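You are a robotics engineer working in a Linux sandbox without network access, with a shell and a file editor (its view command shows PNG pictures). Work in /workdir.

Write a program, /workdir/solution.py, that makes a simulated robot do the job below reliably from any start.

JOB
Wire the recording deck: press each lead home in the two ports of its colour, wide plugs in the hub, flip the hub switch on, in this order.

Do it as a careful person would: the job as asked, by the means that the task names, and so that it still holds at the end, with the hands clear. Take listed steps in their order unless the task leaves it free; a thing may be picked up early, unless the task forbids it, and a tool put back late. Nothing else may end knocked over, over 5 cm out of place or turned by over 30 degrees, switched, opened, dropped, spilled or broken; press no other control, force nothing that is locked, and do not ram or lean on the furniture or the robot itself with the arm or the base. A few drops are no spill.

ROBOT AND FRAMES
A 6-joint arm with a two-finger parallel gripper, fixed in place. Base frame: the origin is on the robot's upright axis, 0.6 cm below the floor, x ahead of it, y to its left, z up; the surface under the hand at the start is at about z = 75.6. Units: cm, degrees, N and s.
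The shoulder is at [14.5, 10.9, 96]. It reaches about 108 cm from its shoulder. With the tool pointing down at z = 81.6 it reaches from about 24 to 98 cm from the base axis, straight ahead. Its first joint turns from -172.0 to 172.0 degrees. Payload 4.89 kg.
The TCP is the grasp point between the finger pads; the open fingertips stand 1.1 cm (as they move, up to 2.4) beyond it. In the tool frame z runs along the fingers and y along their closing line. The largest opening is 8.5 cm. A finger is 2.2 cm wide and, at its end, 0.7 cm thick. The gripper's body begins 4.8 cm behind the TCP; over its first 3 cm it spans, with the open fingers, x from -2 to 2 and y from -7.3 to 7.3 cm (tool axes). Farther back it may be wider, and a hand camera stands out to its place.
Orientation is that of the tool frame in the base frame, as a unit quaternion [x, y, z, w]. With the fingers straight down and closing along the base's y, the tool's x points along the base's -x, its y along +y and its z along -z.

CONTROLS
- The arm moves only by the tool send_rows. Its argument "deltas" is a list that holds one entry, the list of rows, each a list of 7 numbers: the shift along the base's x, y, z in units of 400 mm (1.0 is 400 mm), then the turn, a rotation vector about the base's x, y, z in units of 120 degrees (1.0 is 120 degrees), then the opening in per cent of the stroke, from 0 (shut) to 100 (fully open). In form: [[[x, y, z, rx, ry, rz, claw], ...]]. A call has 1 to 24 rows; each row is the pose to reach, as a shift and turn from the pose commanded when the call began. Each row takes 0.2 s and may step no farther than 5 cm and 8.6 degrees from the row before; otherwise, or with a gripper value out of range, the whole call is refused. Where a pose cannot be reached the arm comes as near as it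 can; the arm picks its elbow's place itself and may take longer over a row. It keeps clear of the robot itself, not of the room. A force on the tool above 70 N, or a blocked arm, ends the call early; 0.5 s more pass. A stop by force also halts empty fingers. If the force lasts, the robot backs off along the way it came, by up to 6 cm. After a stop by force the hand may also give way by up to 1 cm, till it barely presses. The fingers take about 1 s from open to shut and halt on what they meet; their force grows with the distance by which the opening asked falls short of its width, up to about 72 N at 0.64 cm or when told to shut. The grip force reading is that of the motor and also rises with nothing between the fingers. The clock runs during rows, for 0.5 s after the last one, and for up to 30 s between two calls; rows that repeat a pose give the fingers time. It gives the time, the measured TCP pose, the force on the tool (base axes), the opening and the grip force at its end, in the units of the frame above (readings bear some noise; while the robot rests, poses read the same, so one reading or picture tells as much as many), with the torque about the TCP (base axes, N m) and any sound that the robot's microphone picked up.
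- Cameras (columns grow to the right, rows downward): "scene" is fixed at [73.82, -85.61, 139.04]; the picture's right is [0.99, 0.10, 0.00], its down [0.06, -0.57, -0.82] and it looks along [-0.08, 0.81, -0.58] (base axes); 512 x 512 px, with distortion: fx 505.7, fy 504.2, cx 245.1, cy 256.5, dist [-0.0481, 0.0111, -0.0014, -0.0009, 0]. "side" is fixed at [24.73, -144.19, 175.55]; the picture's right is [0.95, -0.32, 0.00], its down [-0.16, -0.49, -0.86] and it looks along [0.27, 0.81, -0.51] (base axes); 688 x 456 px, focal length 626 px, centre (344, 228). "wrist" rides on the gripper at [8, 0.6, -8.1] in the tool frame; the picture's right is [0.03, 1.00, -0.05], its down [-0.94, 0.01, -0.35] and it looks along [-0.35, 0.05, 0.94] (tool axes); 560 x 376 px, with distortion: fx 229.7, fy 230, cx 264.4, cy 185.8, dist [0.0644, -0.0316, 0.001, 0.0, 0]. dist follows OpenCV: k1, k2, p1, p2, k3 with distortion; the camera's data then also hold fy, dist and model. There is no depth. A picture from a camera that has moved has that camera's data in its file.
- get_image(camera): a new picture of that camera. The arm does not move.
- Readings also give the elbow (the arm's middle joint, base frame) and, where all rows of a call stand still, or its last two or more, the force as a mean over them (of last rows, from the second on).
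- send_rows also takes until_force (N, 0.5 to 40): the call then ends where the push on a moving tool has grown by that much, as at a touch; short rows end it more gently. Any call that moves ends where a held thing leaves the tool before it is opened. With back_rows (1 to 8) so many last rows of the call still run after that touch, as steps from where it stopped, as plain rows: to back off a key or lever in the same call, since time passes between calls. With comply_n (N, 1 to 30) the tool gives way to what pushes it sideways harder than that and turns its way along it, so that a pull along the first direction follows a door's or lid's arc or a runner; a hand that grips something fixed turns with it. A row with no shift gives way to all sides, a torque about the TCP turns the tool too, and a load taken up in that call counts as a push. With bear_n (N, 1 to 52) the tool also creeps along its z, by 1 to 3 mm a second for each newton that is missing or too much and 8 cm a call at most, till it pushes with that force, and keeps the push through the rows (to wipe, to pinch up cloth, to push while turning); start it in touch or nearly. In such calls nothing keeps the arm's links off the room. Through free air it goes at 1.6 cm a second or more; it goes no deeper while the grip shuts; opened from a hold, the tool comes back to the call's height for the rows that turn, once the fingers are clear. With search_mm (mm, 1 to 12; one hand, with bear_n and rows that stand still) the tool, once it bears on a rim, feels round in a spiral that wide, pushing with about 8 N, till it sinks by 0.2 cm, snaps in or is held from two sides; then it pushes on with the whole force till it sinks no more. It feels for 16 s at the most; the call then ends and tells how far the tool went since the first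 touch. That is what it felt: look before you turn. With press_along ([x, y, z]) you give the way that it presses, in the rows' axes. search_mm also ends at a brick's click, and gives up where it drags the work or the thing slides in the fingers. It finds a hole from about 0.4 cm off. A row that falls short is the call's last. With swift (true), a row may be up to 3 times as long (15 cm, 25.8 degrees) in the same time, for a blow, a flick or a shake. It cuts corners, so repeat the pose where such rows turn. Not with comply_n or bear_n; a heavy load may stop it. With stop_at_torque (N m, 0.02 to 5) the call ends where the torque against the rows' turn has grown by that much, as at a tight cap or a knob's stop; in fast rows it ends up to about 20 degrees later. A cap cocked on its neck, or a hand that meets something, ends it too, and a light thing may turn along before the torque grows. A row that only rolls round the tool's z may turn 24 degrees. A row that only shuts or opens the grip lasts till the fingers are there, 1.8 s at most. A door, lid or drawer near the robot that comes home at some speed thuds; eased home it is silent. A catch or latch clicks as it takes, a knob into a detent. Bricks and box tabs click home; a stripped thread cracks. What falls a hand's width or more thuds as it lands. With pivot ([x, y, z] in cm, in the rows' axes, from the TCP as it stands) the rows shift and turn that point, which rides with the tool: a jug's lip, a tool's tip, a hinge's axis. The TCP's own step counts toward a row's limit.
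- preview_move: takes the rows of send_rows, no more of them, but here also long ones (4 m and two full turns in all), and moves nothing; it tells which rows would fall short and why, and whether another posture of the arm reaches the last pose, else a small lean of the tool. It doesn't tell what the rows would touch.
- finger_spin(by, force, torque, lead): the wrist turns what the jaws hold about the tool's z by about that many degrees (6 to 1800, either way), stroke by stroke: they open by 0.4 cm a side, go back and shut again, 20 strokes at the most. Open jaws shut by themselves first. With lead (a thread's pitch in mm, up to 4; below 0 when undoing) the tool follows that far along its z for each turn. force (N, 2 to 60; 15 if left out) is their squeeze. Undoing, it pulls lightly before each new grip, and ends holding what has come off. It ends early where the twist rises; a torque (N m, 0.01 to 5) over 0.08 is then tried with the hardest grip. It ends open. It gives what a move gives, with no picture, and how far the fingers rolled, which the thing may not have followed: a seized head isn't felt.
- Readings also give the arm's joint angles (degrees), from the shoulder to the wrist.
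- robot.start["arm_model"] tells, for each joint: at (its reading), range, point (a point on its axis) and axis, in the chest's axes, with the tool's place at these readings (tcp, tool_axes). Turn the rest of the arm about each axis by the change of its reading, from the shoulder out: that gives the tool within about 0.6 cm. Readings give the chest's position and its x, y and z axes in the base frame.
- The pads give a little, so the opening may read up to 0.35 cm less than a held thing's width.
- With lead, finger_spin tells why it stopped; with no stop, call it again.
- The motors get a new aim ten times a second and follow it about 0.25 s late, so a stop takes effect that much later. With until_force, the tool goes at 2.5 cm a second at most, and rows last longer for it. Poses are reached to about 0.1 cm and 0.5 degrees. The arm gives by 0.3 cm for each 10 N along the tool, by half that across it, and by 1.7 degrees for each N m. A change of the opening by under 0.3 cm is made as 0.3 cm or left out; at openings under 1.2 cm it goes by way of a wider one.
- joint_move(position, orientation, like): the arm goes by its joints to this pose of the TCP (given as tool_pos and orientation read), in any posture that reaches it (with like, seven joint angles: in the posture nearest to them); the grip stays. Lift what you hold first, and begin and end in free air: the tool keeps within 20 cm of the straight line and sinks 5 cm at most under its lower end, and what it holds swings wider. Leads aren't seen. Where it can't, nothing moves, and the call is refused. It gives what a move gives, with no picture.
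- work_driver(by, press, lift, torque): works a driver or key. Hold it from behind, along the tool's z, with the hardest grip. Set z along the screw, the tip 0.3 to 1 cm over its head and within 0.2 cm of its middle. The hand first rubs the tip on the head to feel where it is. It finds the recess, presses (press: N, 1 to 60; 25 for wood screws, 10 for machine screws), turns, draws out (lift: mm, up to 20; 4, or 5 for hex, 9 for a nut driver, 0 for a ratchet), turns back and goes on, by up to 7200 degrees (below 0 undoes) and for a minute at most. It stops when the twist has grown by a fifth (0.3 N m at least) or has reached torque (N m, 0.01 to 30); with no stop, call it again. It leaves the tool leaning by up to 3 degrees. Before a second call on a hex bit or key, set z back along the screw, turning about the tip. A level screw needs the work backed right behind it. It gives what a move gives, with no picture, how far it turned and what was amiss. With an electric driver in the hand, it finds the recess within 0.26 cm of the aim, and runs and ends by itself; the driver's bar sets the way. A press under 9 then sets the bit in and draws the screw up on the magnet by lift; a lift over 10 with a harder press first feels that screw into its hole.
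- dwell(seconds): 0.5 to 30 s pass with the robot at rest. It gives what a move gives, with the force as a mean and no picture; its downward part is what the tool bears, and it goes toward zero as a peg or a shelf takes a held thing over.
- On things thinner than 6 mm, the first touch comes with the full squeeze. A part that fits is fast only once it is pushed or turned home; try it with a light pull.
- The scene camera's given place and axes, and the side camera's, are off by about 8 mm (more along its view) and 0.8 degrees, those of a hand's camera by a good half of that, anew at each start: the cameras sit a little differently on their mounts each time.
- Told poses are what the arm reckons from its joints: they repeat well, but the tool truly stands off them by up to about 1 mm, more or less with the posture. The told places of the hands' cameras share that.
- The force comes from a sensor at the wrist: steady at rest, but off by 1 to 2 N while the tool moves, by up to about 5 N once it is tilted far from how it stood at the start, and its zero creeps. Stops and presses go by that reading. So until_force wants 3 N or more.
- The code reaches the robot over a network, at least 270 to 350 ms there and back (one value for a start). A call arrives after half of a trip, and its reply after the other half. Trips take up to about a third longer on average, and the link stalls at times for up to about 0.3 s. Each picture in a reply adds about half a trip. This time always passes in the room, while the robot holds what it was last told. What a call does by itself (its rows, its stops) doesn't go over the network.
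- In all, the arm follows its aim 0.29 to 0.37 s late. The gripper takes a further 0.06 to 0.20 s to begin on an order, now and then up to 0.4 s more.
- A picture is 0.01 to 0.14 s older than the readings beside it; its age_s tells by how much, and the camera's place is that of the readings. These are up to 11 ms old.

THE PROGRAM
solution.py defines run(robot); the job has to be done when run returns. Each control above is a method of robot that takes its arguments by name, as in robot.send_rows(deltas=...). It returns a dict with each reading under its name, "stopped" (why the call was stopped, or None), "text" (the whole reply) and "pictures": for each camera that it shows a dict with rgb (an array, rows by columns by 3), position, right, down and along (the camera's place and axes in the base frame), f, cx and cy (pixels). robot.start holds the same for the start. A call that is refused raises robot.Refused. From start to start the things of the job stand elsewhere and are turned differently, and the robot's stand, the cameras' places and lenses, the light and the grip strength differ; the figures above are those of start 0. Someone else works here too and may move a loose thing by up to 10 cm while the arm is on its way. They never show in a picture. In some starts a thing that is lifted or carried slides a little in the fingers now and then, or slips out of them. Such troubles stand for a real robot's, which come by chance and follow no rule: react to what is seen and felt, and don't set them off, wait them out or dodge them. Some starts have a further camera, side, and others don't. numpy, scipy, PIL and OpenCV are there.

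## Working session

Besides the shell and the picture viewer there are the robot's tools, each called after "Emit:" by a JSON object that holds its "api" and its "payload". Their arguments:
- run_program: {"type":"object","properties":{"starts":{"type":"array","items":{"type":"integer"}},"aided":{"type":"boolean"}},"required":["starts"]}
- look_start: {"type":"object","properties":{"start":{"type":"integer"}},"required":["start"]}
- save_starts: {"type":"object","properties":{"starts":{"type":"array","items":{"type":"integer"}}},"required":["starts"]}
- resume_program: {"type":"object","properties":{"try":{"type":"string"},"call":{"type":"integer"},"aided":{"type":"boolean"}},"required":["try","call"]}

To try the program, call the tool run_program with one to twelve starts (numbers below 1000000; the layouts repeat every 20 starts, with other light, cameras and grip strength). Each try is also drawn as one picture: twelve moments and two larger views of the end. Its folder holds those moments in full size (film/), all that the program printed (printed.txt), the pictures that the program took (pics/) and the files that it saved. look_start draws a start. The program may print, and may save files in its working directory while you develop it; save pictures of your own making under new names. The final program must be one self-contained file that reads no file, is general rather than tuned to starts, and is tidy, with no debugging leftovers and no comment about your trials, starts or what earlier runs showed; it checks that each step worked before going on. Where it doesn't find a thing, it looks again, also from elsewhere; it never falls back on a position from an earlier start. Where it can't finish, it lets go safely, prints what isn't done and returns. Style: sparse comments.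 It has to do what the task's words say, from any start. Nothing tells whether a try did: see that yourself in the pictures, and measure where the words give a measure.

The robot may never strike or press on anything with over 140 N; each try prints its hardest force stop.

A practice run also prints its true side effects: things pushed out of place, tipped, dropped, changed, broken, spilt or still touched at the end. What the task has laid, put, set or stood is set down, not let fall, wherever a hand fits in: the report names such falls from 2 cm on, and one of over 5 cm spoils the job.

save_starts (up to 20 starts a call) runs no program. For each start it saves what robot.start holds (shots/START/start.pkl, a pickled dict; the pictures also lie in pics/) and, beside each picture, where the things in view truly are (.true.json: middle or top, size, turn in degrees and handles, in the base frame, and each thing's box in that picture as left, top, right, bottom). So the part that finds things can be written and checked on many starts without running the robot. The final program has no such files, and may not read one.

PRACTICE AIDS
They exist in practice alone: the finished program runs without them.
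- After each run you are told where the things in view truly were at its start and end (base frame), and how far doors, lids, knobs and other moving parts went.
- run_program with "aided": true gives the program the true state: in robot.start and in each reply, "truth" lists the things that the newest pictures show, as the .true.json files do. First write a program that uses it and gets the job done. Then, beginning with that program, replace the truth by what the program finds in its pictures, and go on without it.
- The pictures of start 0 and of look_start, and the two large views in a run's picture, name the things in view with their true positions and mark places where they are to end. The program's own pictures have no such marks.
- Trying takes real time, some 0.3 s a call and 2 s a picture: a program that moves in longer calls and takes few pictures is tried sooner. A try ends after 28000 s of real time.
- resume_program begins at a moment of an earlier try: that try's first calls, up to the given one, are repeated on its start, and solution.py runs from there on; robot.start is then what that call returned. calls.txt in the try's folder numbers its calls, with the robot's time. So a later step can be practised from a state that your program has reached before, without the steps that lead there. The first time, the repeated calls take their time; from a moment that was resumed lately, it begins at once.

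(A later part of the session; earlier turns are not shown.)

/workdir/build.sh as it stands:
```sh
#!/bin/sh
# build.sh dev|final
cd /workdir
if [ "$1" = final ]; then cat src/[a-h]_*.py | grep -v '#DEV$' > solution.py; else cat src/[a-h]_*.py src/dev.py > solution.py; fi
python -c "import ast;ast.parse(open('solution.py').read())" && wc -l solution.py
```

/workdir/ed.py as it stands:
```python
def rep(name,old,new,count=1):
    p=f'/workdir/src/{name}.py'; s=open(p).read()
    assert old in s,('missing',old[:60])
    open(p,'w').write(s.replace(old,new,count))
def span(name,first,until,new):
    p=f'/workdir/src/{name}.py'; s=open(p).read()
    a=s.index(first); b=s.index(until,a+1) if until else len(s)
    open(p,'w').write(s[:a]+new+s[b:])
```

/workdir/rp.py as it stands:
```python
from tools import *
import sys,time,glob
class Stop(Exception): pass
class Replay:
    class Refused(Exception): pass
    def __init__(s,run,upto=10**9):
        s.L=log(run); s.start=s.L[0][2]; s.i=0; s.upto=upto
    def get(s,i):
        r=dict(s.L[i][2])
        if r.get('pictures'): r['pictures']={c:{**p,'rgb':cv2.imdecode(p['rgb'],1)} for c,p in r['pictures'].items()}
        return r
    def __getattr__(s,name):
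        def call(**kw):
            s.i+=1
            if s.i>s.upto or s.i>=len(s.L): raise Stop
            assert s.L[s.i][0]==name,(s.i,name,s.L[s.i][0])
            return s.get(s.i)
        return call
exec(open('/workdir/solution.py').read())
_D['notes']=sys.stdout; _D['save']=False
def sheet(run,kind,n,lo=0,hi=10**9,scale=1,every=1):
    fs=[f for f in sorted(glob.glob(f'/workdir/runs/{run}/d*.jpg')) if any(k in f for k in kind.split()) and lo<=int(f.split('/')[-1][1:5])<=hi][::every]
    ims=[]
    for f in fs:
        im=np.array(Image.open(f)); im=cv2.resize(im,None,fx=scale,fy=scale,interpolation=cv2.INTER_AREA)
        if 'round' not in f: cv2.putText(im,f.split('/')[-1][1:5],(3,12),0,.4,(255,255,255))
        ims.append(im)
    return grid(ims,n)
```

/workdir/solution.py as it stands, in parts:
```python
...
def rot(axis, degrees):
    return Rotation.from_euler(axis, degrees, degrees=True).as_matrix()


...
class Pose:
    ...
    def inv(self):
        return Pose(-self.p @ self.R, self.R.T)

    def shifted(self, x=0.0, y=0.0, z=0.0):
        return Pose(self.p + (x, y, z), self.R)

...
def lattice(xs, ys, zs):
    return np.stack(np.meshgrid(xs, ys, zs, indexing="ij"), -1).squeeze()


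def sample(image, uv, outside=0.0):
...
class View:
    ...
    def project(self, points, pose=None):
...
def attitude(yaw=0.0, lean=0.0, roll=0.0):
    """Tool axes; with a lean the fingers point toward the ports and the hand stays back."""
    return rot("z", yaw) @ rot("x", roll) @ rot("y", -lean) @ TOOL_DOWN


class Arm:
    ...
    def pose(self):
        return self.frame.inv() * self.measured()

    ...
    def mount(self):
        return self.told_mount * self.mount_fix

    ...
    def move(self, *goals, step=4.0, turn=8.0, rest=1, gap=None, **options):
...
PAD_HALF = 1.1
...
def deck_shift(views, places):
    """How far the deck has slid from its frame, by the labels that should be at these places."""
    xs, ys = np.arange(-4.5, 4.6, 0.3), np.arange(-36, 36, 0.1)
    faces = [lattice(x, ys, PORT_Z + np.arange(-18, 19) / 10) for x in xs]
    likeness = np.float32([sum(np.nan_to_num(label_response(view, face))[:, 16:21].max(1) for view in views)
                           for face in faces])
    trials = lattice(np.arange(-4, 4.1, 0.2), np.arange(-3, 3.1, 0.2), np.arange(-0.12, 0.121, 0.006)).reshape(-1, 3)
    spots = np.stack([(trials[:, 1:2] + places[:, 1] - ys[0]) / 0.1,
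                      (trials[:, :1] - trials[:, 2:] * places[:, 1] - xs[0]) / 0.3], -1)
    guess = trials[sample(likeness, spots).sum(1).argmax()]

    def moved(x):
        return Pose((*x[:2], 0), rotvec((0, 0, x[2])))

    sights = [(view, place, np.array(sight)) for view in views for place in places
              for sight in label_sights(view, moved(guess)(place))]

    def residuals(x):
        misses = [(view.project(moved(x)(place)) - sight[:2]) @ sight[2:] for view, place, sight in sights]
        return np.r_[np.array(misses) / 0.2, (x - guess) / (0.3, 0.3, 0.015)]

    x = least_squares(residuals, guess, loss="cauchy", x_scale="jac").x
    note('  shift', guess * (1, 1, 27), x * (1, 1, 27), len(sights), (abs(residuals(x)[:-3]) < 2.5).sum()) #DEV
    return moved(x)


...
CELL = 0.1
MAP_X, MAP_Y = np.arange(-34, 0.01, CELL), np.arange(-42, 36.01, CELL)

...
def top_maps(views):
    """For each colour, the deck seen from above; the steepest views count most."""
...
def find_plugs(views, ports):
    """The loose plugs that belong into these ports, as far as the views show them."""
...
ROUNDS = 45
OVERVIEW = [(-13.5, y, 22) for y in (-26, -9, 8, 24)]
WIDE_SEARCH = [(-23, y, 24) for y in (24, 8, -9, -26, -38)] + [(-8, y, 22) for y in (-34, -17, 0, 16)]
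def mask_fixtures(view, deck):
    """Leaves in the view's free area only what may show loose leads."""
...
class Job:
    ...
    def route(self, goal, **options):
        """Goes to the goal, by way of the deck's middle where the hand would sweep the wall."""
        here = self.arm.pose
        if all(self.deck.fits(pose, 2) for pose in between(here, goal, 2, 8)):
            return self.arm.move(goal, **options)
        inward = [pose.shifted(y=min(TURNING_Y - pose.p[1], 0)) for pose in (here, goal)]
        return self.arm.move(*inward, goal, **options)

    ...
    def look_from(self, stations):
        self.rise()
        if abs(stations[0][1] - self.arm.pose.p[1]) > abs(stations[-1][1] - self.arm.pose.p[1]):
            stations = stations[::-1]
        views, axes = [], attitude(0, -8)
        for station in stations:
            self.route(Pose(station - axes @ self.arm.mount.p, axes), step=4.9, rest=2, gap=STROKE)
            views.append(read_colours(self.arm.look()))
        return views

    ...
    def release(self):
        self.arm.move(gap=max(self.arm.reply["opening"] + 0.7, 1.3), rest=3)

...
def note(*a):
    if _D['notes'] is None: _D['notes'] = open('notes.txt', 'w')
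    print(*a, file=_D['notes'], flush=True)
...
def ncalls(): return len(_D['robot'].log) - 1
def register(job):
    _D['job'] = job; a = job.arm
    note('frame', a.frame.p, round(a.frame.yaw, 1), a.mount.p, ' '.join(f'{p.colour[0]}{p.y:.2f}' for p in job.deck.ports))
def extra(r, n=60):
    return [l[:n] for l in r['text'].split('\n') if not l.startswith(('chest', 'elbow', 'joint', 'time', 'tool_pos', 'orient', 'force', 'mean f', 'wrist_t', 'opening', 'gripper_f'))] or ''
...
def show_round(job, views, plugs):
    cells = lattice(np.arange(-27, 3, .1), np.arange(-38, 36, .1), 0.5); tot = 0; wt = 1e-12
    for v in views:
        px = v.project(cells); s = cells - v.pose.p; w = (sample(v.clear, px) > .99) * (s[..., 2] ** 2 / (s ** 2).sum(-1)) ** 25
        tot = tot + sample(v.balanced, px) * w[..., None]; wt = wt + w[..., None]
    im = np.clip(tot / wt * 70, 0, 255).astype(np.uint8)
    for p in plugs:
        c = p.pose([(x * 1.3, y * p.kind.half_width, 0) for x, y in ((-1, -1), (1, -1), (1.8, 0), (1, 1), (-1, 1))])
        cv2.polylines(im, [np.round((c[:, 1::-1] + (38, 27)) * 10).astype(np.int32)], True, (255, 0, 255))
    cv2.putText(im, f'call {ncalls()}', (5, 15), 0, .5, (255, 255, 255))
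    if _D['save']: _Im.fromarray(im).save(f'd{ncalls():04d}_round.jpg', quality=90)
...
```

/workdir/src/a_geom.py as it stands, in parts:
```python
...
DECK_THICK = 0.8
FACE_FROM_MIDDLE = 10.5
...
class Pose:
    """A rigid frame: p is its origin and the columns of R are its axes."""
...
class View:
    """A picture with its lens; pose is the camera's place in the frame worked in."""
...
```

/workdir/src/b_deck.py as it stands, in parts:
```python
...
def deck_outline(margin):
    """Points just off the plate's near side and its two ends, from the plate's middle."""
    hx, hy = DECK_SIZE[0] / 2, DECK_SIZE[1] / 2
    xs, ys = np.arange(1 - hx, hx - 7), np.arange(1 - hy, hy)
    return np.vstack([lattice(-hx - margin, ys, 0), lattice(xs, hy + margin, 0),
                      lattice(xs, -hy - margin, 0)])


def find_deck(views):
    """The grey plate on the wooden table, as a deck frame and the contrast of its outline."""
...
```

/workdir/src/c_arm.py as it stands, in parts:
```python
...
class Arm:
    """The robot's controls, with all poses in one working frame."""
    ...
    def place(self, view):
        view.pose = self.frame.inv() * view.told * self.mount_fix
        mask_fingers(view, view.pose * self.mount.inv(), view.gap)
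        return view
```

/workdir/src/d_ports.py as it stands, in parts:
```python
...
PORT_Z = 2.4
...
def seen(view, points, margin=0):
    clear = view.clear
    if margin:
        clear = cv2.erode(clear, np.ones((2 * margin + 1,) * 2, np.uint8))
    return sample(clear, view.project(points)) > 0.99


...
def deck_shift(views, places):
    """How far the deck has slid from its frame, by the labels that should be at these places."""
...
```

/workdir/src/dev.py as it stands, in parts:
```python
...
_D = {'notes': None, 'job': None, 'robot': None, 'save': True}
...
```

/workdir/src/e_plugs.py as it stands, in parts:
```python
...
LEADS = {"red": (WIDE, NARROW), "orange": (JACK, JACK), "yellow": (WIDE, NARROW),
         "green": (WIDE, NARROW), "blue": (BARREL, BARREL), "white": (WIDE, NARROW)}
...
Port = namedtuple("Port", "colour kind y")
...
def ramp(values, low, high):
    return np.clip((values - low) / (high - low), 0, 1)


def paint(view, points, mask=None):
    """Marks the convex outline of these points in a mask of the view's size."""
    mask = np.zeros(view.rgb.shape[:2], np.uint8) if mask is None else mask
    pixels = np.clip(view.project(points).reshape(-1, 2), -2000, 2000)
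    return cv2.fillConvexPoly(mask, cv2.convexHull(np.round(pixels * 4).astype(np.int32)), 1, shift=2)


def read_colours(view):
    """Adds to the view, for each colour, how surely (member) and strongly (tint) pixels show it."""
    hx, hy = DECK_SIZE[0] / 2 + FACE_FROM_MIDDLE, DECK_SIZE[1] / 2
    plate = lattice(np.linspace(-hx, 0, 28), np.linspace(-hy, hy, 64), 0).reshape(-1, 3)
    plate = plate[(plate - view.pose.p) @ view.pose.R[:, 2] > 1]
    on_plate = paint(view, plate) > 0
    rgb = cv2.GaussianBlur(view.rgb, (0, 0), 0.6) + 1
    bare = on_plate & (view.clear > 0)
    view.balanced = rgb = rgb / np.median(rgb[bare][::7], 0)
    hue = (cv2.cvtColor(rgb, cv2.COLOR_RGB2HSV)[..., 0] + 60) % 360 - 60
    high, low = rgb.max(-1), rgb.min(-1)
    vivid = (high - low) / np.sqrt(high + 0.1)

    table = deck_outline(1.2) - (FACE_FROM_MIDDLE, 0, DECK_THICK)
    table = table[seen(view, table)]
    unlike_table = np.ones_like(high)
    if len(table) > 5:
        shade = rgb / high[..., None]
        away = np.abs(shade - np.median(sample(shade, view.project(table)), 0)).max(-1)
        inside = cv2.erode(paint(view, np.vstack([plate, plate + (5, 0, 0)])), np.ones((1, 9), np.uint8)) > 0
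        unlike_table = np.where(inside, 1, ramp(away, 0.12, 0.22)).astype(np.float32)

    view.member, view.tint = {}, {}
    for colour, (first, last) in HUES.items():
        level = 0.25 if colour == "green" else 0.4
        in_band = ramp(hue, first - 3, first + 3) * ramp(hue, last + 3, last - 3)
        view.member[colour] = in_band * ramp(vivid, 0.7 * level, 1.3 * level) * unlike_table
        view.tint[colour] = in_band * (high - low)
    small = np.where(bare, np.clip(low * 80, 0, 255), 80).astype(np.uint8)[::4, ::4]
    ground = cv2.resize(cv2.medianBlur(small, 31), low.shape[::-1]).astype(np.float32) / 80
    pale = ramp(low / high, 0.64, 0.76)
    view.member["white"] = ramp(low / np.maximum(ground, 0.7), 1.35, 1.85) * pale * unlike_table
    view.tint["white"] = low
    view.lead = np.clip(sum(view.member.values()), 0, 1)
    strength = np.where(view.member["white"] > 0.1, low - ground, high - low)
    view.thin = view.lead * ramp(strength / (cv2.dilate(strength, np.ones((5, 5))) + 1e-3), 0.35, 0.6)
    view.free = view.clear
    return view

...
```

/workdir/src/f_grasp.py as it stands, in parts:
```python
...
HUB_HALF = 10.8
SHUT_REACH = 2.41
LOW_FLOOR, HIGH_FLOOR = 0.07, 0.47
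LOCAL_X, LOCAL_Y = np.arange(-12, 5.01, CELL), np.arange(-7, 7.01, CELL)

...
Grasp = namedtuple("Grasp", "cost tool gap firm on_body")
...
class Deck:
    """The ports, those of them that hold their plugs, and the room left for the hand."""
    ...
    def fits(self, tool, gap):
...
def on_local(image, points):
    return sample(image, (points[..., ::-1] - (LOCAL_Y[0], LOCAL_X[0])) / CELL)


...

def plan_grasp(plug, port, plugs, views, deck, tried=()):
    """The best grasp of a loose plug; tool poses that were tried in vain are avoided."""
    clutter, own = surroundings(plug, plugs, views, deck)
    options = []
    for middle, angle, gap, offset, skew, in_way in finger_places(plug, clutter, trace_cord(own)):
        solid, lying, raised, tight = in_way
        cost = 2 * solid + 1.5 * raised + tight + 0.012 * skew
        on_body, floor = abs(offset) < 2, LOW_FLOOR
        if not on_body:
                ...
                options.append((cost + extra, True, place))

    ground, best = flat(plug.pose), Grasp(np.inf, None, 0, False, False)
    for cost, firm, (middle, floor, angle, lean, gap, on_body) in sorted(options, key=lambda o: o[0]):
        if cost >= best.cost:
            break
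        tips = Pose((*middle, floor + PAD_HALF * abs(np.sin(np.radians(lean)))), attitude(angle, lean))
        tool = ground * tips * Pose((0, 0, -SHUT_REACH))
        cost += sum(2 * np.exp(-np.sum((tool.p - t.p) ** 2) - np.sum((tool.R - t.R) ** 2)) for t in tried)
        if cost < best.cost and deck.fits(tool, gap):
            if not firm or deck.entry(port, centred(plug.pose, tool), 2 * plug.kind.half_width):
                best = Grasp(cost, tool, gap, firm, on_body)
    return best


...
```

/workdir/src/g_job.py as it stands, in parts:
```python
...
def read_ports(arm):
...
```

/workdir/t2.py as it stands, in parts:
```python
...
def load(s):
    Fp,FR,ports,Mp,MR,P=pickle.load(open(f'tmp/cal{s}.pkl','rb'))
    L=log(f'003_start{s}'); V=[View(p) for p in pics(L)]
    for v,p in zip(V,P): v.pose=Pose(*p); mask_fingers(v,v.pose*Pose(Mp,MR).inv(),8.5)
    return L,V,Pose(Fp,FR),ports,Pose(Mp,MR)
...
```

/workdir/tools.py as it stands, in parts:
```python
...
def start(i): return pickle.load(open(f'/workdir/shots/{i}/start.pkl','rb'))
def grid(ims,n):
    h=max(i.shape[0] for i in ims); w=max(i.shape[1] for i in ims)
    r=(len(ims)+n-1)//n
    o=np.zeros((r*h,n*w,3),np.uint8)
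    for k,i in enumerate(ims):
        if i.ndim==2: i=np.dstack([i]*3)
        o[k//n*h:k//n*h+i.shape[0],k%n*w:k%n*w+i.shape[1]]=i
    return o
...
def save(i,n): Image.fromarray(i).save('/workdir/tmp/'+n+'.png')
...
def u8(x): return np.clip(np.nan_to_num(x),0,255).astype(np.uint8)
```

```bash
cd /workdir && cat >> rp.py <<'E'
import os,re
def setup(run):
    R=Replay(run); arm=Arm(R); c=f'/workdir/runs/{run}/cal.pkl'
    if not os.path.exists(c):
        o=_D['notes']; _D['notes']=open(os.devnull,'w')
        arm.frame,_=find_deck([View(R.start["pictures"][k]) for k in ("scene","wrist")]); ports=read_ports(arm); _D['notes']=o
        pickle.dump({'fix':(arm.mount_fix.p,arm.mount_fix.R),'ports':[(p.colour,p.y) for p in ports],'frames':[(0,arm.frame.p,arm.frame.R,[])]},open(c,'wb'))
    C=pickle.load(open(c,'rb')); arm.mount_fix=Pose(*C['fix'])
    ports=[Port(k,LEADS[k][int(abs(y)>HUB_HALF)],y) for k,y in C['ports']]
    deck=Deck(Pose(),ports)
    def view(i):
        n,p,Rm,seated=[f for f in C['frames'] if f[0]<=i+6][-1]
        deck.frame=arm.frame=Pose(p,Rm); deck.seated={ports[k] for k in seated}
        r=R.get(i); v=View(r['pictures']['wrist']); arm.reply=[x[2] for x in R.L[:i] if 'opening' in x[2]][-1]; v.gap=arm.reply['opening']; return arm.place(v)
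    rounds=[int(x) for x in re.findall(r'round \d+ call (\d+)',open(f'/workdir/runs/{run}/notes.txt').read())]
    return R,arm,deck,view,rounds
E
cat > t8.py <<'E'
from rp import *
for s in sys.argv[1:]:
    R,arm,deck,view,rounds=setup(f'007_start{s}')
    places=np.array([(0,p.y,PORT_Z) for p in deck.ports]); print(s)
    for c in rounds[::3]:
        t=time.time(); deck_shift([view(i) for i in range(c-6,c+1,2)],places)
    print(time.time()-t)
E
(python t8.py 0 1 2 3 > tmp/o1 & python t8.py 5 6 8 10 > tmp/o2; wait); cat tmp/o1 tmp/o2
```

```text
0
  shift [0. 0. 0.] [ 0. -0.  0.] 17 16
  shift [ 0.8   0.   -0.65] [ 0.87  0.   -0.73] 16 16
  shift [ 0.8   0.   -0.65] [ 0.89 -0.01 -0.72] 16 16
  shift [ 0.8   0.   -0.65] [ 0.89 -0.01 -0.67] 14 14
  shift [1.8 0.  0. ] [ 1.77  0.02 -0.07] 15 15
  shift [1.8 0.  0. ] [ 1.8   0.02 -0.02] 16 15
  shift [1.8 0.  0. ] [ 1.77  0.03 -0.08] 16 16
1.6811981201171875
1
  shift [0. 0. 0.] [-0.  0.  0.] 15 15
  shift [0. 0. 0.] [ 0.  0. -0.] 14 12
  shift [0.4  0.   0.49] [ 0.52 -0.01  0.45] 14 13
  shift [0.6  0.   0.49] [ 0.56 -0.02  0.46] 14 13
  shift [1.4  0.   0.97] [1.4  0.01 1.09] 14 14
  shift [2.2  0.   0.65] [2.11 0.02 0.61] 18 15
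  shift [ 2.2  -0.2   0.65] [ 2.2  -0.13  0.56] 20 17
1.625702142715454
2
  shift [0. 0. 0.] [ 0.  0. -0.] 15 15
  shift [0. 0. 0.] [ 0.  0. -0.] 14 14
  shift [-0.8  -0.2   0.32] [-0.76 -0.14  0.38] 8 6
  shift [-0.8  -0.2   0.32] [-0.85 -0.17  0.33] 7 6
  shift [-0.8  -0.2   0.32] [-0.85 -0.18  0.37] 6 6
  shift [-0.8   3.    0.32] [-0.87  3.22  0.29] 12 12
  shift [-0.8  -0.2   0.32] [-0.83 -0.17  0.29] 7 6
1.5780069828033447
3
  shift [0. 0. 0.] [0. 0. 0.] 13 13
  shift [0. 0. 0.] [ 0.  0. -0.] 12 12
  shift [0. 0. 0.] [ 0.  0. -0.] 12 11
  shift [0. 0. 0.] [ 0.  0. -0.] 12 10
  shift [ 0.4   0.   -0.32] [ 0.35  0.03 -0.31] 12 9
  shift [ 0.4   0.   -0.32] [ 0.35  0.02 -0.3 ] 12 11
  shift [ 0.4   0.   -0.32] [ 0.28  0.03 -0.18] 10 9
2.0263283252716064
5
  shift [0. 0. 0.] [ 0. -0.  0.] 15 15
  shift [0. 0. 0.] [-0.  0.  0.] 14 14
  shift [0. 0. 0.] [-0.  0.  0.] 12 11
  shift [0. 0. 0.] [ 0. -0. -0.] 11 11
  shift [0. 0. 0.] [ 0.  0. -0.] 11 11
  shift [0. 0. 0.] [ 0.  0. -0.] 11 11
  shift [0. 0. 0.] [0. 0. 0.] 11 11
1.5651006698608398
6
  shift [0. 0. 0.] [ 0.  0. -0.] 13 13
  shift [0. 0. 0.] [ 0.  0. -0.] 11 11
  shift [0. 0. 0.] [ 0. -0. -0.] 11 11
  shift [0. 0. 0.] [ 0. -0. -0.] 12 11
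  shift [0. 0. 0.] [ 0.  0. -0.] 11 11
  shift [0. 0. 0.] [ 0.  0. -0.] 11 9
  shift [0. 0. 0.] [ 0.  0. -0.] 10 10
1.5385091304779053
8
  shift [0. 0. 0.] [-0.  0.  0.] 15 15
  shift [0. 0. 0.] [ 0.  0. -0.] 15 14
  shift [ 0.4   0.   -0.32] [ 0.22  0.07 -0.26] 14 13
  shift [ 0.2   0.   -0.32] [ 0.23  0.07 -0.23] 15 14
  shift [ 0.2   0.   -0.32] [ 0.23  0.08 -0.25] 15 13
  shift [1.4  0.2  0.65] [1.33 0.08 0.57] 15 13
  shift [ 2.    0.   -0.16] [ 2.01  0.1  -0.02] 17 15
1.497079610824585
10
  shift [0. 0. 0.] [ 0.  0. -0.] 13 13
  shift [0. 0. 0.] [ 0.  0. -0.] 12 12
  shift [0. 0. 0.] [ 0.  0. -0.] 12 11
  shift [0. 0. 0.] [ 0.  0. -0.] 12 11
  shift [0. 0. 0.] [ 0.  0. -0.] 12 10
  shift [0. 0. 0.] [ 0.  0. -0.] 12 11
  shift [0. 0. 0.] [ 0.  0. -0.] 11 10
1.7208082675933838
```

```bash
cd /workdir && python - <<'E'
from ed import *
rep('d_ports','xs, ys = np.arange(-4.5, 4.6, 0.3), np.arange(-36, 36, 0.1)','xs, ys = np.arange(-4.5, 4.6, 0.3), np.arange(-35, 35, 0.1)')
rep('d_ports','np.arange(-3, 3.1, 0.2), np.arange(-0.12','np.arange(-5, 5.1, 0.2), np.arange(-0.12')
E
cat >> src/f_grasp.py <<'E'


def distance_to(plugs, points):
    return np.min([np.linalg.norm(points[..., :2] - plug.pose.p[:2], axis=-1) for plug in plugs], 0)


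def cord_points(top, plugs):
    """The cells of a top map that show the cord of these plugs."""
    cells = lattice(MAP_X, MAP_Y, 0.3)
    away = distance_to(plugs, cells)
    cord = (top > 0.35) & (cv2.blur(top, (31, 31)) < 0.6) & (away < HALF_LEAD)
    pieces = ndimage.label(cv2.dilate(np.uint8(cord), np.ones((11, 11))))[0]
    return cells[cord & np.isin(pieces, pieces[cord & (away < 4)]) | (away < 0.3)]


def plan_bight(plugs, far_end, view, deck, tried=()):
    """A grasp of the cord at the bend of its loop, with the heading of the loop's open side."""
    cells = far_end + lattice(LOCAL_X + 4, LOCAL_Y, 0)
    pixels = view.project(cells)
    own, leads = sample(view.member[plugs[0].colour] * view.thin, pixels), sample(view.thin, pixels)
    own *= cv2.blur(own, (21, 21)) < 0.6
    points = cells[own > 0.5][:, :2]
    best, origin = (Grasp(np.inf, None, 0, False, False), 0), far_end[:2] + (4, 0)
    for point in points[np.linalg.norm(points - far_end[:2], axis=1) < 5][::5]:
        near = points[np.linalg.norm(points - point, axis=1) < 1.2]
        if len(near) < 25:
            continue
        middle = near.mean(0)
        across, along = np.linalg.eigh(np.cov(near.T))[1].T
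        inward = np.mean([plug.pose.p[:2] for plug in plugs], 0) - middle
        across = across * np.sign(across @ inward)
        outward = np.arange(-17, 18) / 10
        patch = middle - origin + np.linspace(-1.3, 1.3, 14)[:, None, None] * along + outward[:, None] * across
        cost = 0.03 * (on_local(leads - own, patch).sum() + on_local(own, patch)[:, abs(outward) > 0.7].sum())
        cost += 0.5 * (distance_to(plugs, far_end) - distance_to(plugs, middle))
        angle = np.degrees(np.arctan2(across[1], across[0]))
        for side, lean in product((90, -90), (0, 20)):
            tips = Pose((*middle, LOW_FLOOR + PAD_HALF * np.sin(np.radians(lean))), attitude(angle + side, lean))
            tool = tips * Pose((0, 0, -SHUT_REACH))
            total = cost + lean / 40 + 0.2 * (side < 0) + repeats(tool, tried)
            if total < best[0].cost and deck.fits(tool, 1.8):
                best = Grasp(total, tool, 1.8, False, False), angle
    return best
E
python - <<'E'
from ed import *
rep('f_grasp','''        cost += sum(2 * np.exp(-np.sum((tool.p - t.p) ** 2) - np.sum((tool.R - t.R) ** 2)) for t in tried)
''','''        cost += repeats(tool, tried)
''')
rep('f_grasp','def plan_grasp(','''def repeats(tool, tried):
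    return sum(2 * np.exp(-np.sum((tool.p - t.p) ** 2) - np.sum((tool.R - t.R) ** 2)) for t in tried)


def plan_grasp(''')
rep('f_grasp','SHUT_REACH = 2.41\n','SHUT_REACH = 2.41\nHALF_LEAD = 21.5\n')
rep('g_job','OVERVIEW = [(-13.5, y, 22) for y in (-26, -9, 8, 24)]','OVERVIEW = [(-15, y, 22) for y in (-28, -10, 8, 24)]')
rep('g_job','''        views, axes = [], attitude(0, -8)
''','''        views, axes = [], attitude(0, 3 + np.degrees(np.arcsin(self.arm.mount.R[0, 2])))
''')
rep('e_plugs','np.arange(-42, 36.01, CELL)','np.arange(-46, 36.01, CELL)')
rep('dev','np.arange(-27, 3, .1), np.arange(-38, 36, .1)','np.arange(-31, 3, .1), np.arange(-44, 36, .1)')
rep('dev','(38, 27)','(44, 31)')
E
cat > src/x3.py <<'E'

def _run(robot):
    arm = Arm(robot)
    arm.frame, _ = find_deck([View(robot.start["pictures"][c]) for c in ("scene", "wrist")])
    ports = read_ports(arm)
    job = Job(arm, Deck(arm.frame, ports)); deck = job.deck
    register(job)
    for colour, y in [('green', -36), ('blue', -27.5), ('yellow', 19), ('red', 26.5), ('orange', -19.5), ('white', -11.5), ('green', 11), (None, 0)]:
        views = [mask_fixtures(v, deck) for v in job.look_from(OVERVIEW)]
        note(f'round 0 call {ncalls()}', colour, y)
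        plugs = find_plugs(views, ports); show_round(job, views, plugs)
        if not colour: break
        mine = [p for p in plugs if p.colour == colour]
        if not mine: continue
        cord = cord_points(top_maps(views)[colour], mine)
        far = cord[distance_to(mine, cord).argmax()]
        close = job.look_from([(far[0], min(far[1], 25), 18)])[0]
        grasp, angle = plan_bight(mine, far, close, deck)
        note('  bight', far, distance_to(mine, far), grasp.cost, angle)
        if not grasp.tool: continue
        job.route(grasp.tool.shifted(z=5.5), gap=grasp.gap, rest=2)
        arm.move(grasp.tool.shifted(z=1.2), step=1, rest=0); arm.move(grasp.tool, step=0.25, until_force=5)
        note('   landed', arm.pose.p - grasp.tool.p, extra(arm.reply))
        arm.move(gap=0, rest=3)
        arm.move(grasp.tool.shifted(z=25), step=1.5, rest=2)
        note('   up', arm.reply['opening'], arm.force, extra(arm.reply))
        hold = Pose((*grasp.tool((0, 0, SHUT_REACH))[:2], 0), rot('z', angle)).inv() * grasp.tool
        job.route(Pose((-20, y, 25)) * hold, step=2.5, rest=0)
        arm.move(Pose((-4, y, 25)) * hold, step=1.5, rest=5)
        robot.get_image(camera='scene')
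        arm.move(*[Pose((x, y, z)) * hold for x, z in [(-4, 22), (-7, 20.5), (-12, 18), (-18, 14), (-23, 7), (-25.5, 1)]], step=1, rest=0)
        arm.move(Pose((-25.5, y, 0.2)) * hold, step=.3, until_force=5)
        note('   down', arm.reply['opening'], arm.force, extra(arm.reply))
        job.release()
E
./build.sh dev && cat src/x3.py >> solution.py
```

```text
1400 solution.py
```

Emit:
{"api": "run_program", "payload": {"starts": [0,1], "aided": true}}

```text
start 0: the program ran to its end; ended at 427 s after 192 calls; force stops 0; side effects: none; picture: runs/012_start0/film.png
truly, at the start (base frame, cm): red lead middle [72.9, -19.7, 77.0]; wide red plug middle [82.7, -25.2, 77.2], turned -99.0 degrees; narrow red plug middle [78.8, -27.9, 77.2], turned -125.0 degrees; yellow lead middle [81.9, 14.6, 77.0]; wide yellow plug middle [90.8, 8.2, 77.2], turned -145.0 degrees; narrow yellow plug middle [88.7, 6.3, 77.2], turned -133.0 degrees; green lead middle [64.1, -41.5, 77.1]; wide green plug middle [71.7, -41.0, 77.2], turned -112.0 degrees; narrow green plug middle [75.8, -40.3, 77.3], turned -117.0 degrees; white lead middle [75.3, -12.3, 77.1]; wide white plug middle [85.7, -14.2, 77.2], turned -57.0 degrees; narrow white plug middle [85.0, -9.7, 77.2], turned -80.0 degrees; orange lead middle [69.0, -27.1, 77.1]; round orange plug middle [80.0, -30.7, 77.3], turned -110.0 degrees; round orange plug middle [77.8, -33.3, 77.3], turned -108.0 degrees; blue lead middle [73.6, -2.6, 77.0]
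truly, at the end (base frame, cm): red lead middle [75.0, 10.4, 77.2]; wide red plug middle [86.8, 9.7, 77.6], turned -78.0 degrees; narrow red plug middle [82.8, 4.4, 77.2], turned -97.0 degrees; yellow lead middle [81.9, 14.6, 77.0]; wide yellow plug middle [90.8, 8.2, 77.2], turned -146.0 degrees; narrow yellow plug middle [88.7, 6.3, 77.2], turned -133.0 degrees; green lead middle [60.9, -47.0, 76.4]; wide green plug middle [69.4, -45.1, 77.2], turned -115.0 degrees; narrow green plug middle [72.4, -51.7, 76.0], turned -134.0 degrees; white lead middle [66.4, -25.3, 77.3]; wide white plug middle [77.6, -27.6, 78.2], turned -81.0 degrees; narrow white plug middle [75.7, -27.5, 77.3], turned -102.0 degrees; orange lead middle [68.9, -27.1, 77.1]; round orange plug middle [79.9, -30.6, 77.3], turned -107.0 degrees; round orange plug middle [77.8, -33.3, 77.3], turned -109.0 degrees; blue lead middle [63.0, -40.4, 77.3]

start 1: the program ran to its end; ended at 456 s after 204 calls; force stops 0; side effects: none; picture: runs/012_start1/film.png
truly, at the start (base frame, cm): red lead middle [60.0, -14.6, 75.7]; wide red plug middle [71.0, -14.4, 75.9], turned -97.0 degrees; narrow red plug middle [70.4, -18.6, 75.9], turned -97.0 degrees; yellow lead middle [65.3, 18.4, 75.7]; wide yellow plug middle [76.2, 17.3, 75.9], turned -106.0 degrees; narrow yellow plug middle [75.3, 14.5, 75.9], turned -118.0 degrees; green lead middle [60.8, -29.7, 76.0]; wide green plug middle [71.4, -36.1, 75.9], turned -121.0 degrees; narrow green plug middle [64.3, -39.4, 75.9], turned -137.0 degrees; white lead middle [64.3, -5.4, 75.7]; wide white plug middle [75.2, -5.2, 75.9], turned -111.0 degrees; narrow white plug middle [74.2, -11.2, 75.9], turned -123.0 degrees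; orange lead middle [58.6, -25.1, 75.7]; round orange plug middle [71.3, -23.5, 76.0], turned -90.0 degrees; round orange plug middle [67.5, -29.7, 76.0], turned -99.0 degrees; blue lead middle [64.7, 0.5, 75.8]
truly, at the end (base frame, cm): red lead middle [61.4, 16.5, 75.8]; wide red plug middle [72.6, 19.7, 75.9], turned -93.0 degrees; narrow red plug middle [71.5, 10.9, 75.9], turned -92.0 degrees; yellow lead middle [65.3, 18.4, 75.7]; wide yellow plug middle [76.2, 17.3, 75.9], turned -106.0 degrees; narrow yellow plug middle [75.3, 14.5, 75.9], turned -118.0 degrees; green lead middle [54.4, -46.4, 74.5]; wide green plug middle [67.2, -45.0, 74.7], turned -97.0 degrees; narrow green plug middle [62.3, -53.0, 74.7], turned -97.0 degrees; white lead middle [57.5, -21.1, 75.7]; wide white plug middle [68.7, -19.0, 75.9], turned -105.0 degrees; narrow white plug middle [67.6, -25.6, 75.9], turned -97.0 degrees; orange lead middle [56.3, -29.3, 75.7]; round orange plug middle [67.9, -26.8, 76.0], turned -97.0 degrees; round orange plug middle [66.8, -34.1, 76.0], turned -99.0 degrees; blue lead middle [55.2, -38.2, 75.5]
```

```bash
cd /workdir && python -c "
from rp import *
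save(np.vstack([sheet('012_start0','round',3,0,1000,0.7),sheet('012_start1','round',3,0,1000,0.7)]),'a')
fs=sorted(glob.glob('runs/012_start0/pics/*scene.png'))[1:]+sorted(glob.glob('runs/012_start1/pics/*scene.png'))[1:]
save(grid([np.array(Image.open(f))[60:500,80:440] for f in fs[:10]],5),'b')
"; tail -n +6 runs/012_start0/notes.txt | cut -c1-100; grep bight runs/012_start1/notes.txt
```

```text
round 0 call 36 green -36
  bight [-22.7 -33.1   0.3] 14.956027599078714 0.16017764780155908 19.57373546746631
   landed [ 0.05 -0.02 -0.05] 
   up 0.16 [ 0.2   0.12 -0.85] 
   down 0.16 [-0.22 -0.36  0.2 ] 
round 0 call 60 blue -27.5
  bight [-24.4  10.3   0.3] 19.02763800523735 0.11657273415536373 4.009987513864289
   landed [-0.01 -0.04  0.04] 
   up 0.16 [-0.12  0.   -0.42] 
   down 0.04 [-0.24  0.15  0.4 ] 
round 0 call 84 yellow 19
  bight [-19.7  33.1   0.3] 18.671795457511294 inf 0
round 0 call 96 red 26.5
  bight [-19.7   0.    0.3] 18.48368251208344 0.25673539379263843 -19.91333219398084
   landed [ 0.06 -0.01  0.03] 
   up 0.12 [-0.21  0.23 -0.56] 
   down 0.0 [-0.13 -0.34  1.3 ] 
round 0 call 120 orange -19.5
  bight [-22.9 -10.6   0.3] 18.511125069666157 -0.4230459792092027 3.345338720481101
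   landed [ 0.03 -0.05  0.02] 
   up 0.0 [-0.11  0.08 -0.58] 
   down 0.0 [ 0.07  0.12 -0.4 ] 
round 0 call 144 white -11.5
  bight [-21.1   2.5   0.3] 17.895614280332047 0.10519699609504407 10.1895261805949
   landed [ 0.05 -0.06  0.  ] 
   up 0.16 [ 0.05 -0.14 -0.64] 
   down 0.08 [-0.63  0.06 -0.3 ] 
round 0 call 168 green 11
  bight [-25.4 -36.5   0.3] 15.689816137128732 -0.01011798054765034 25.43278964391887
   landed [0.07 0.03 0.06] 
   up 0.0 [-0.11 -0.18 -0.29] 
   down 0.0 [-0.17 -0.14 -0.2 ] 
round 0 call 192 None 0
  bight [-19.  -12.7   0.3] 18.529482458835613 0.4398557379892818 -24.031841907912813
  bight [-21.6   9.4   0.3] 19.000107245941795 0.16997015292340478 11.680713686954336
  bight [-22.8  29.5   0.3] 18.595661110132056 -1.3768415633490214 2.8131882719625687
  bight [-24.4  -4.5   0.3] 18.86304957752568 0.10526486468931218 2.5114038392717197
  bight [-24.4 -12.9   0.3] 18.100560143013332 0.15369812593677423 -21.594972098811127
  bight [-21.4   5.3   0.3] 19.015385455673712 0.14317024865609618 4.580193462933527
  bight [-24.1 -31.3   0.3] 17.50142454111197 0.3498535833112424 0.442559574181419
```

View /workdir/tmp/a.png

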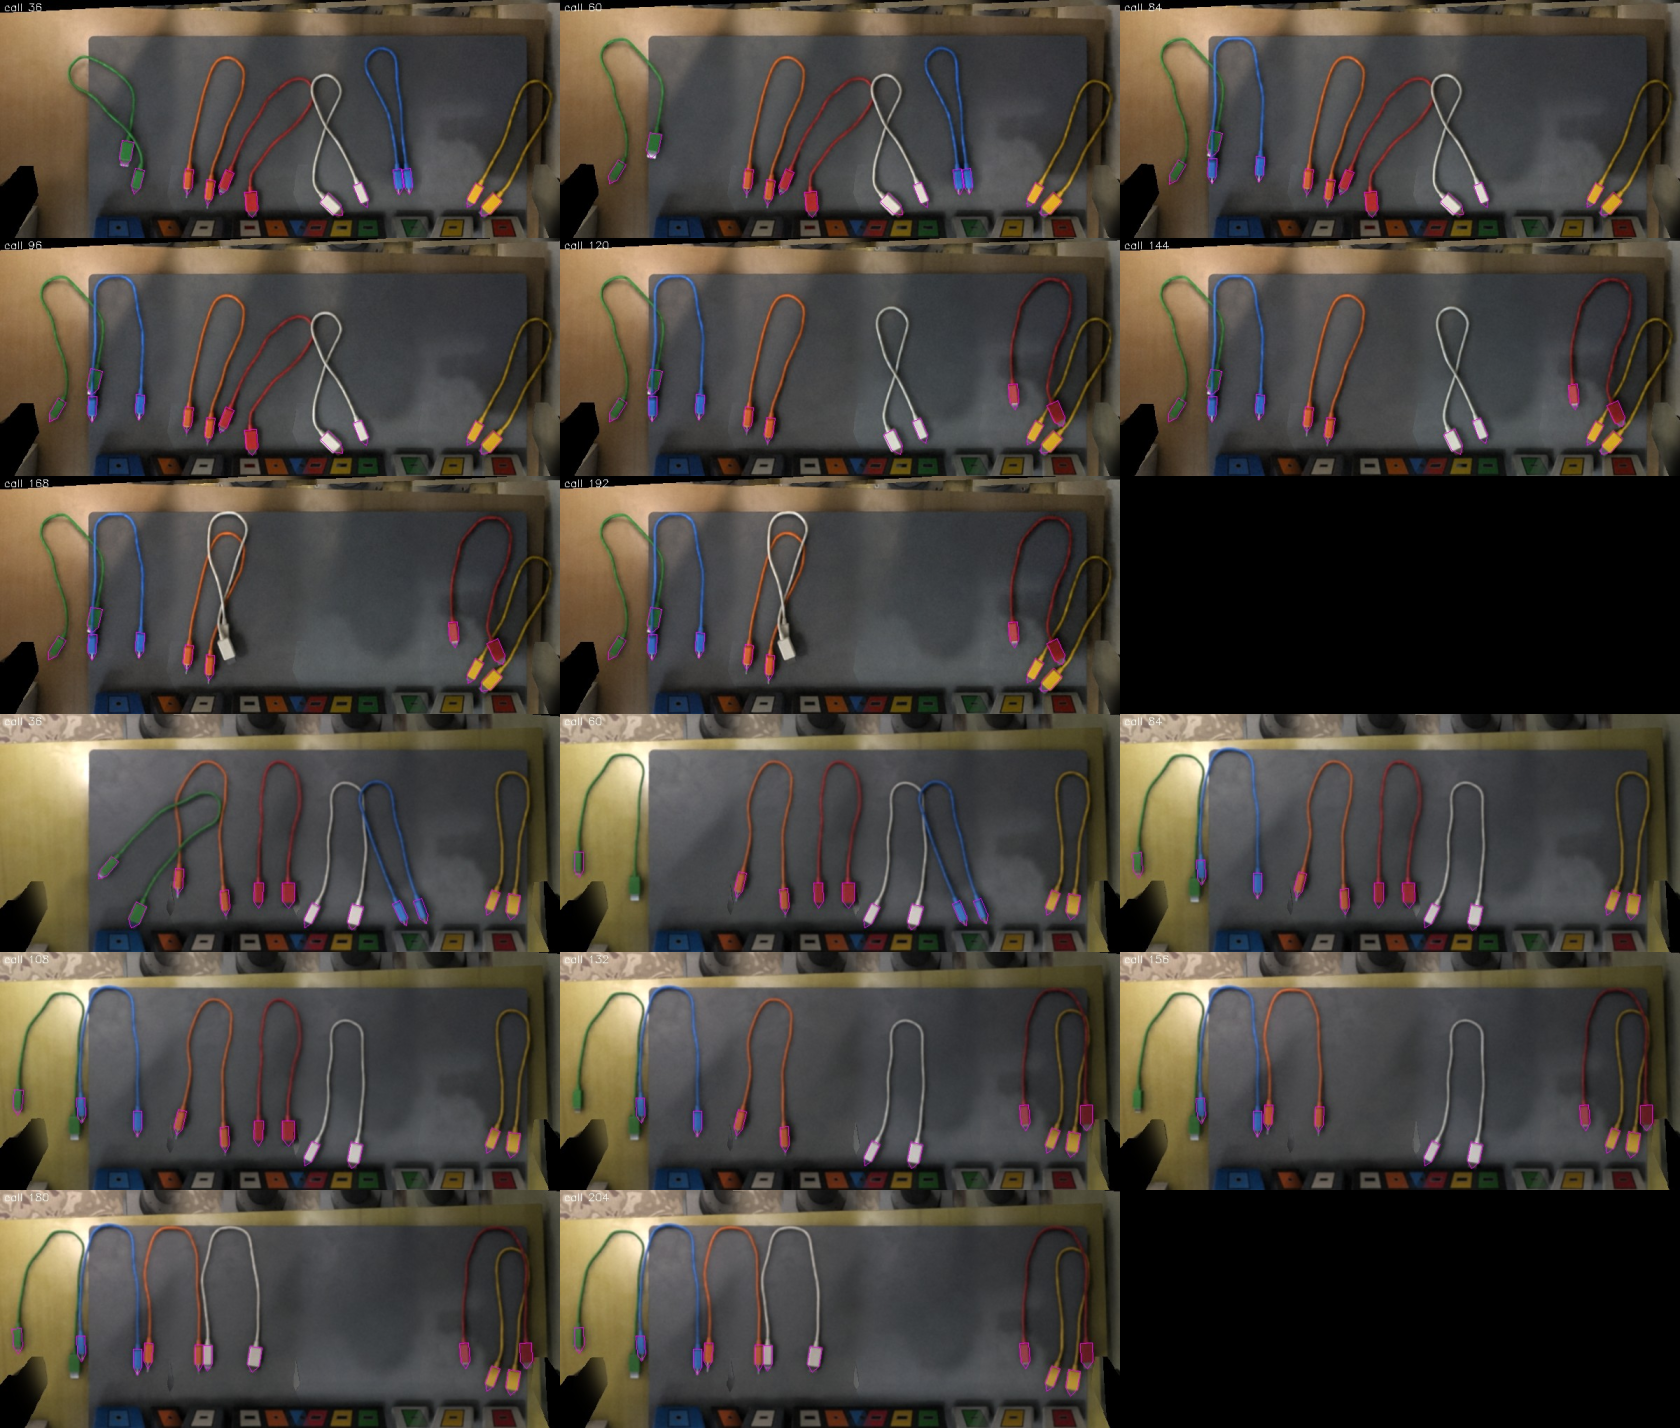

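View /workdir/tmp/b.png

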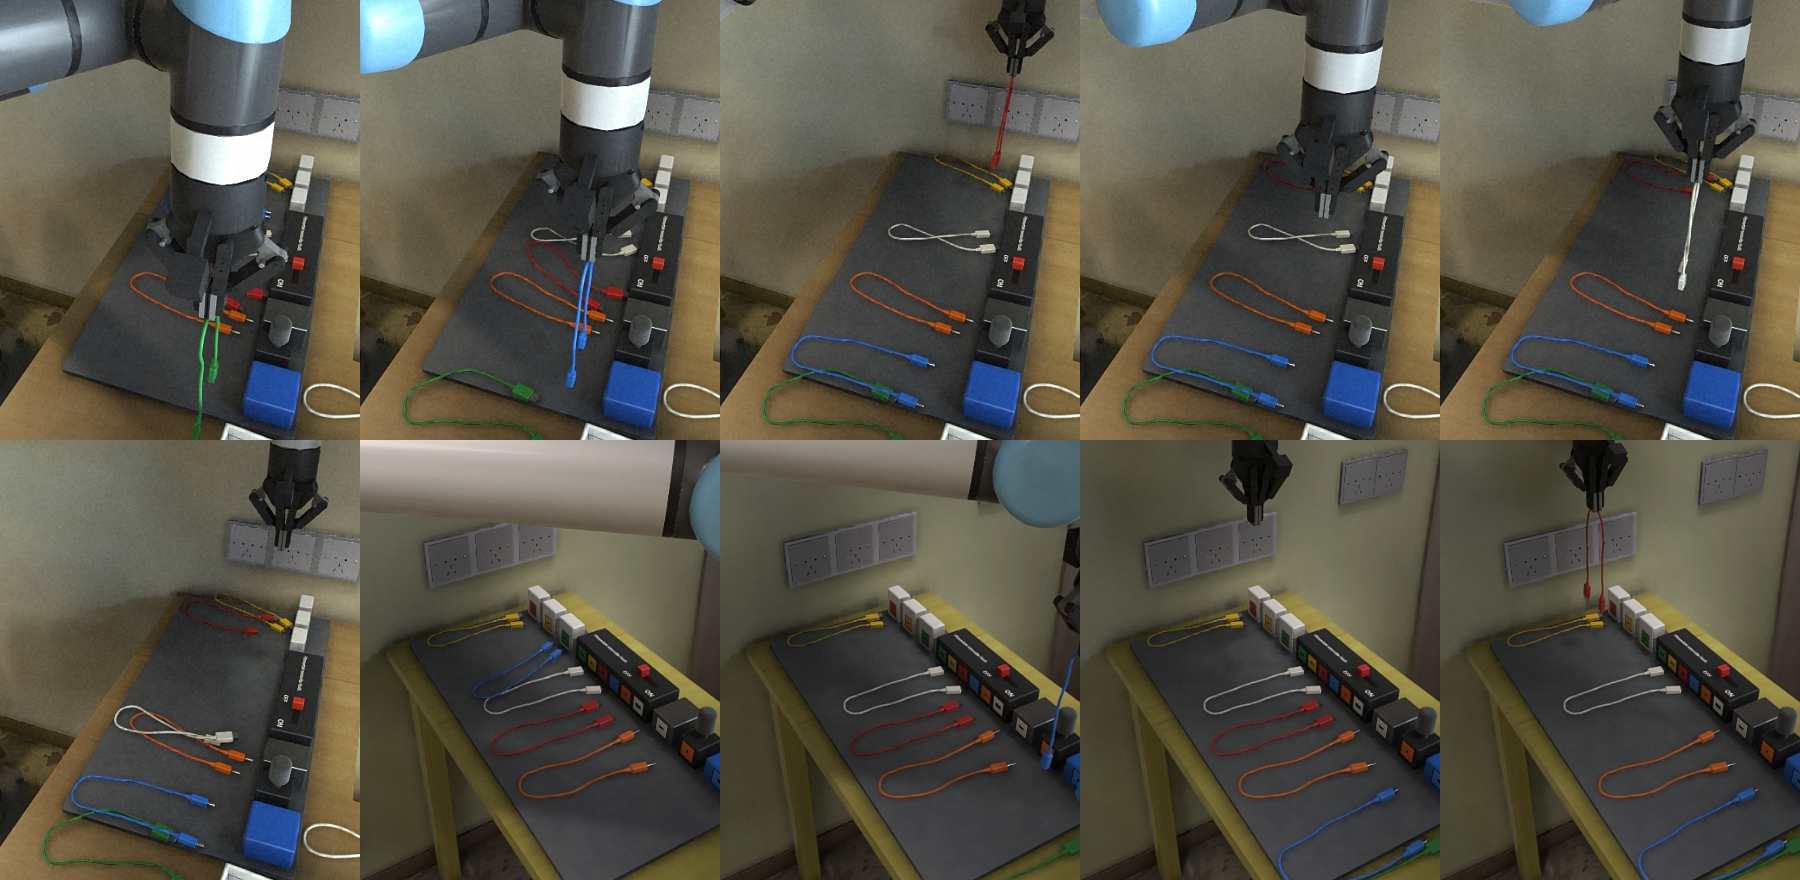

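```bash
cd /workdir && python - <<'E'
from ed import *
span('e_plugs','    table = deck_outline(1.2)','    view.member, view.tint = {}, {}','''    shade = rgb / high[..., None]
    around = background(np.where(on_plate[..., None], table_colour(view), rgb), 15) + 0.01
    away = np.abs(shade - around / around.max(-1, keepdims=True)).max(-1)
    inside = cv2.erode(paint(view, np.vstack([plate, plate + (5, 0, 0)])), np.ones((9, 9), np.uint8)) > 0
    unlike_table = np.where(inside, 1, ramp(away, 0.1, 0.2)).astype(np.float32)

''')
rep('e_plugs','''    small = np.where(bare, np.clip(low * 80, 0, 255), 80).astype(np.uint8)[::4, ::4]
    ground = cv2.resize(cv2.medianBlur(small, 31), low.shape[::-1]).astype(np.float32) / 80
''','''    ground = background(np.where(bare, low, 1), 31)
''')
rep('e_plugs','def read_colours(view):','''def background(image, size):
    small = np.clip(image * 50, 0, 255).astype(np.uint8)[::4, ::4]
    return cv2.resize(cv2.medianBlur(small, size), image.shape[1::-1]).astype(np.float32) / 50


def table_colour(view):
    rim = deck_outline(1.2) - (FACE_FROM_MIDDLE, 0, DECK_THICK)
    rim = rim[seen(view, rim)]
    return np.median(sample(view.balanced, view.project(rim)), 0) if len(rim) else np.ones(3)


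def read_colours(view):''')
E
./build.sh dev
cat > t9.py <<'E'
from rp import *
COL={'red':(255,0,0),'orange':(255,130,0),'yellow':(255,255,0),'green':(0,255,0),'blue':(60,100,255),'white':(255,255,255)}
ims=[]
for run in sys.argv[1:]:
    run,k=run.split(':')
    R,arm,deck,view,rounds=setup(run); c=rounds[int(k)]
    V=[mask_fixtures(read_colours(view(i)),deck) for i in range(c-6,c+1,2)]
    T=top_maps(V)
    ims.append(cv2.resize(u8(sum(T[c][...,None]*COL[c] for c in T)),None,fx=.8,fy=.8,interpolation=cv2.INTER_AREA))
save(grid(ims,2),'a')
E
python t9.py 012_start0:0 012_start0:7 012_start1:0 012_start1:7 007_start2:0 007_start3:0 007_start6:0 007_start8:0
```

```text
1407 solution.py
```

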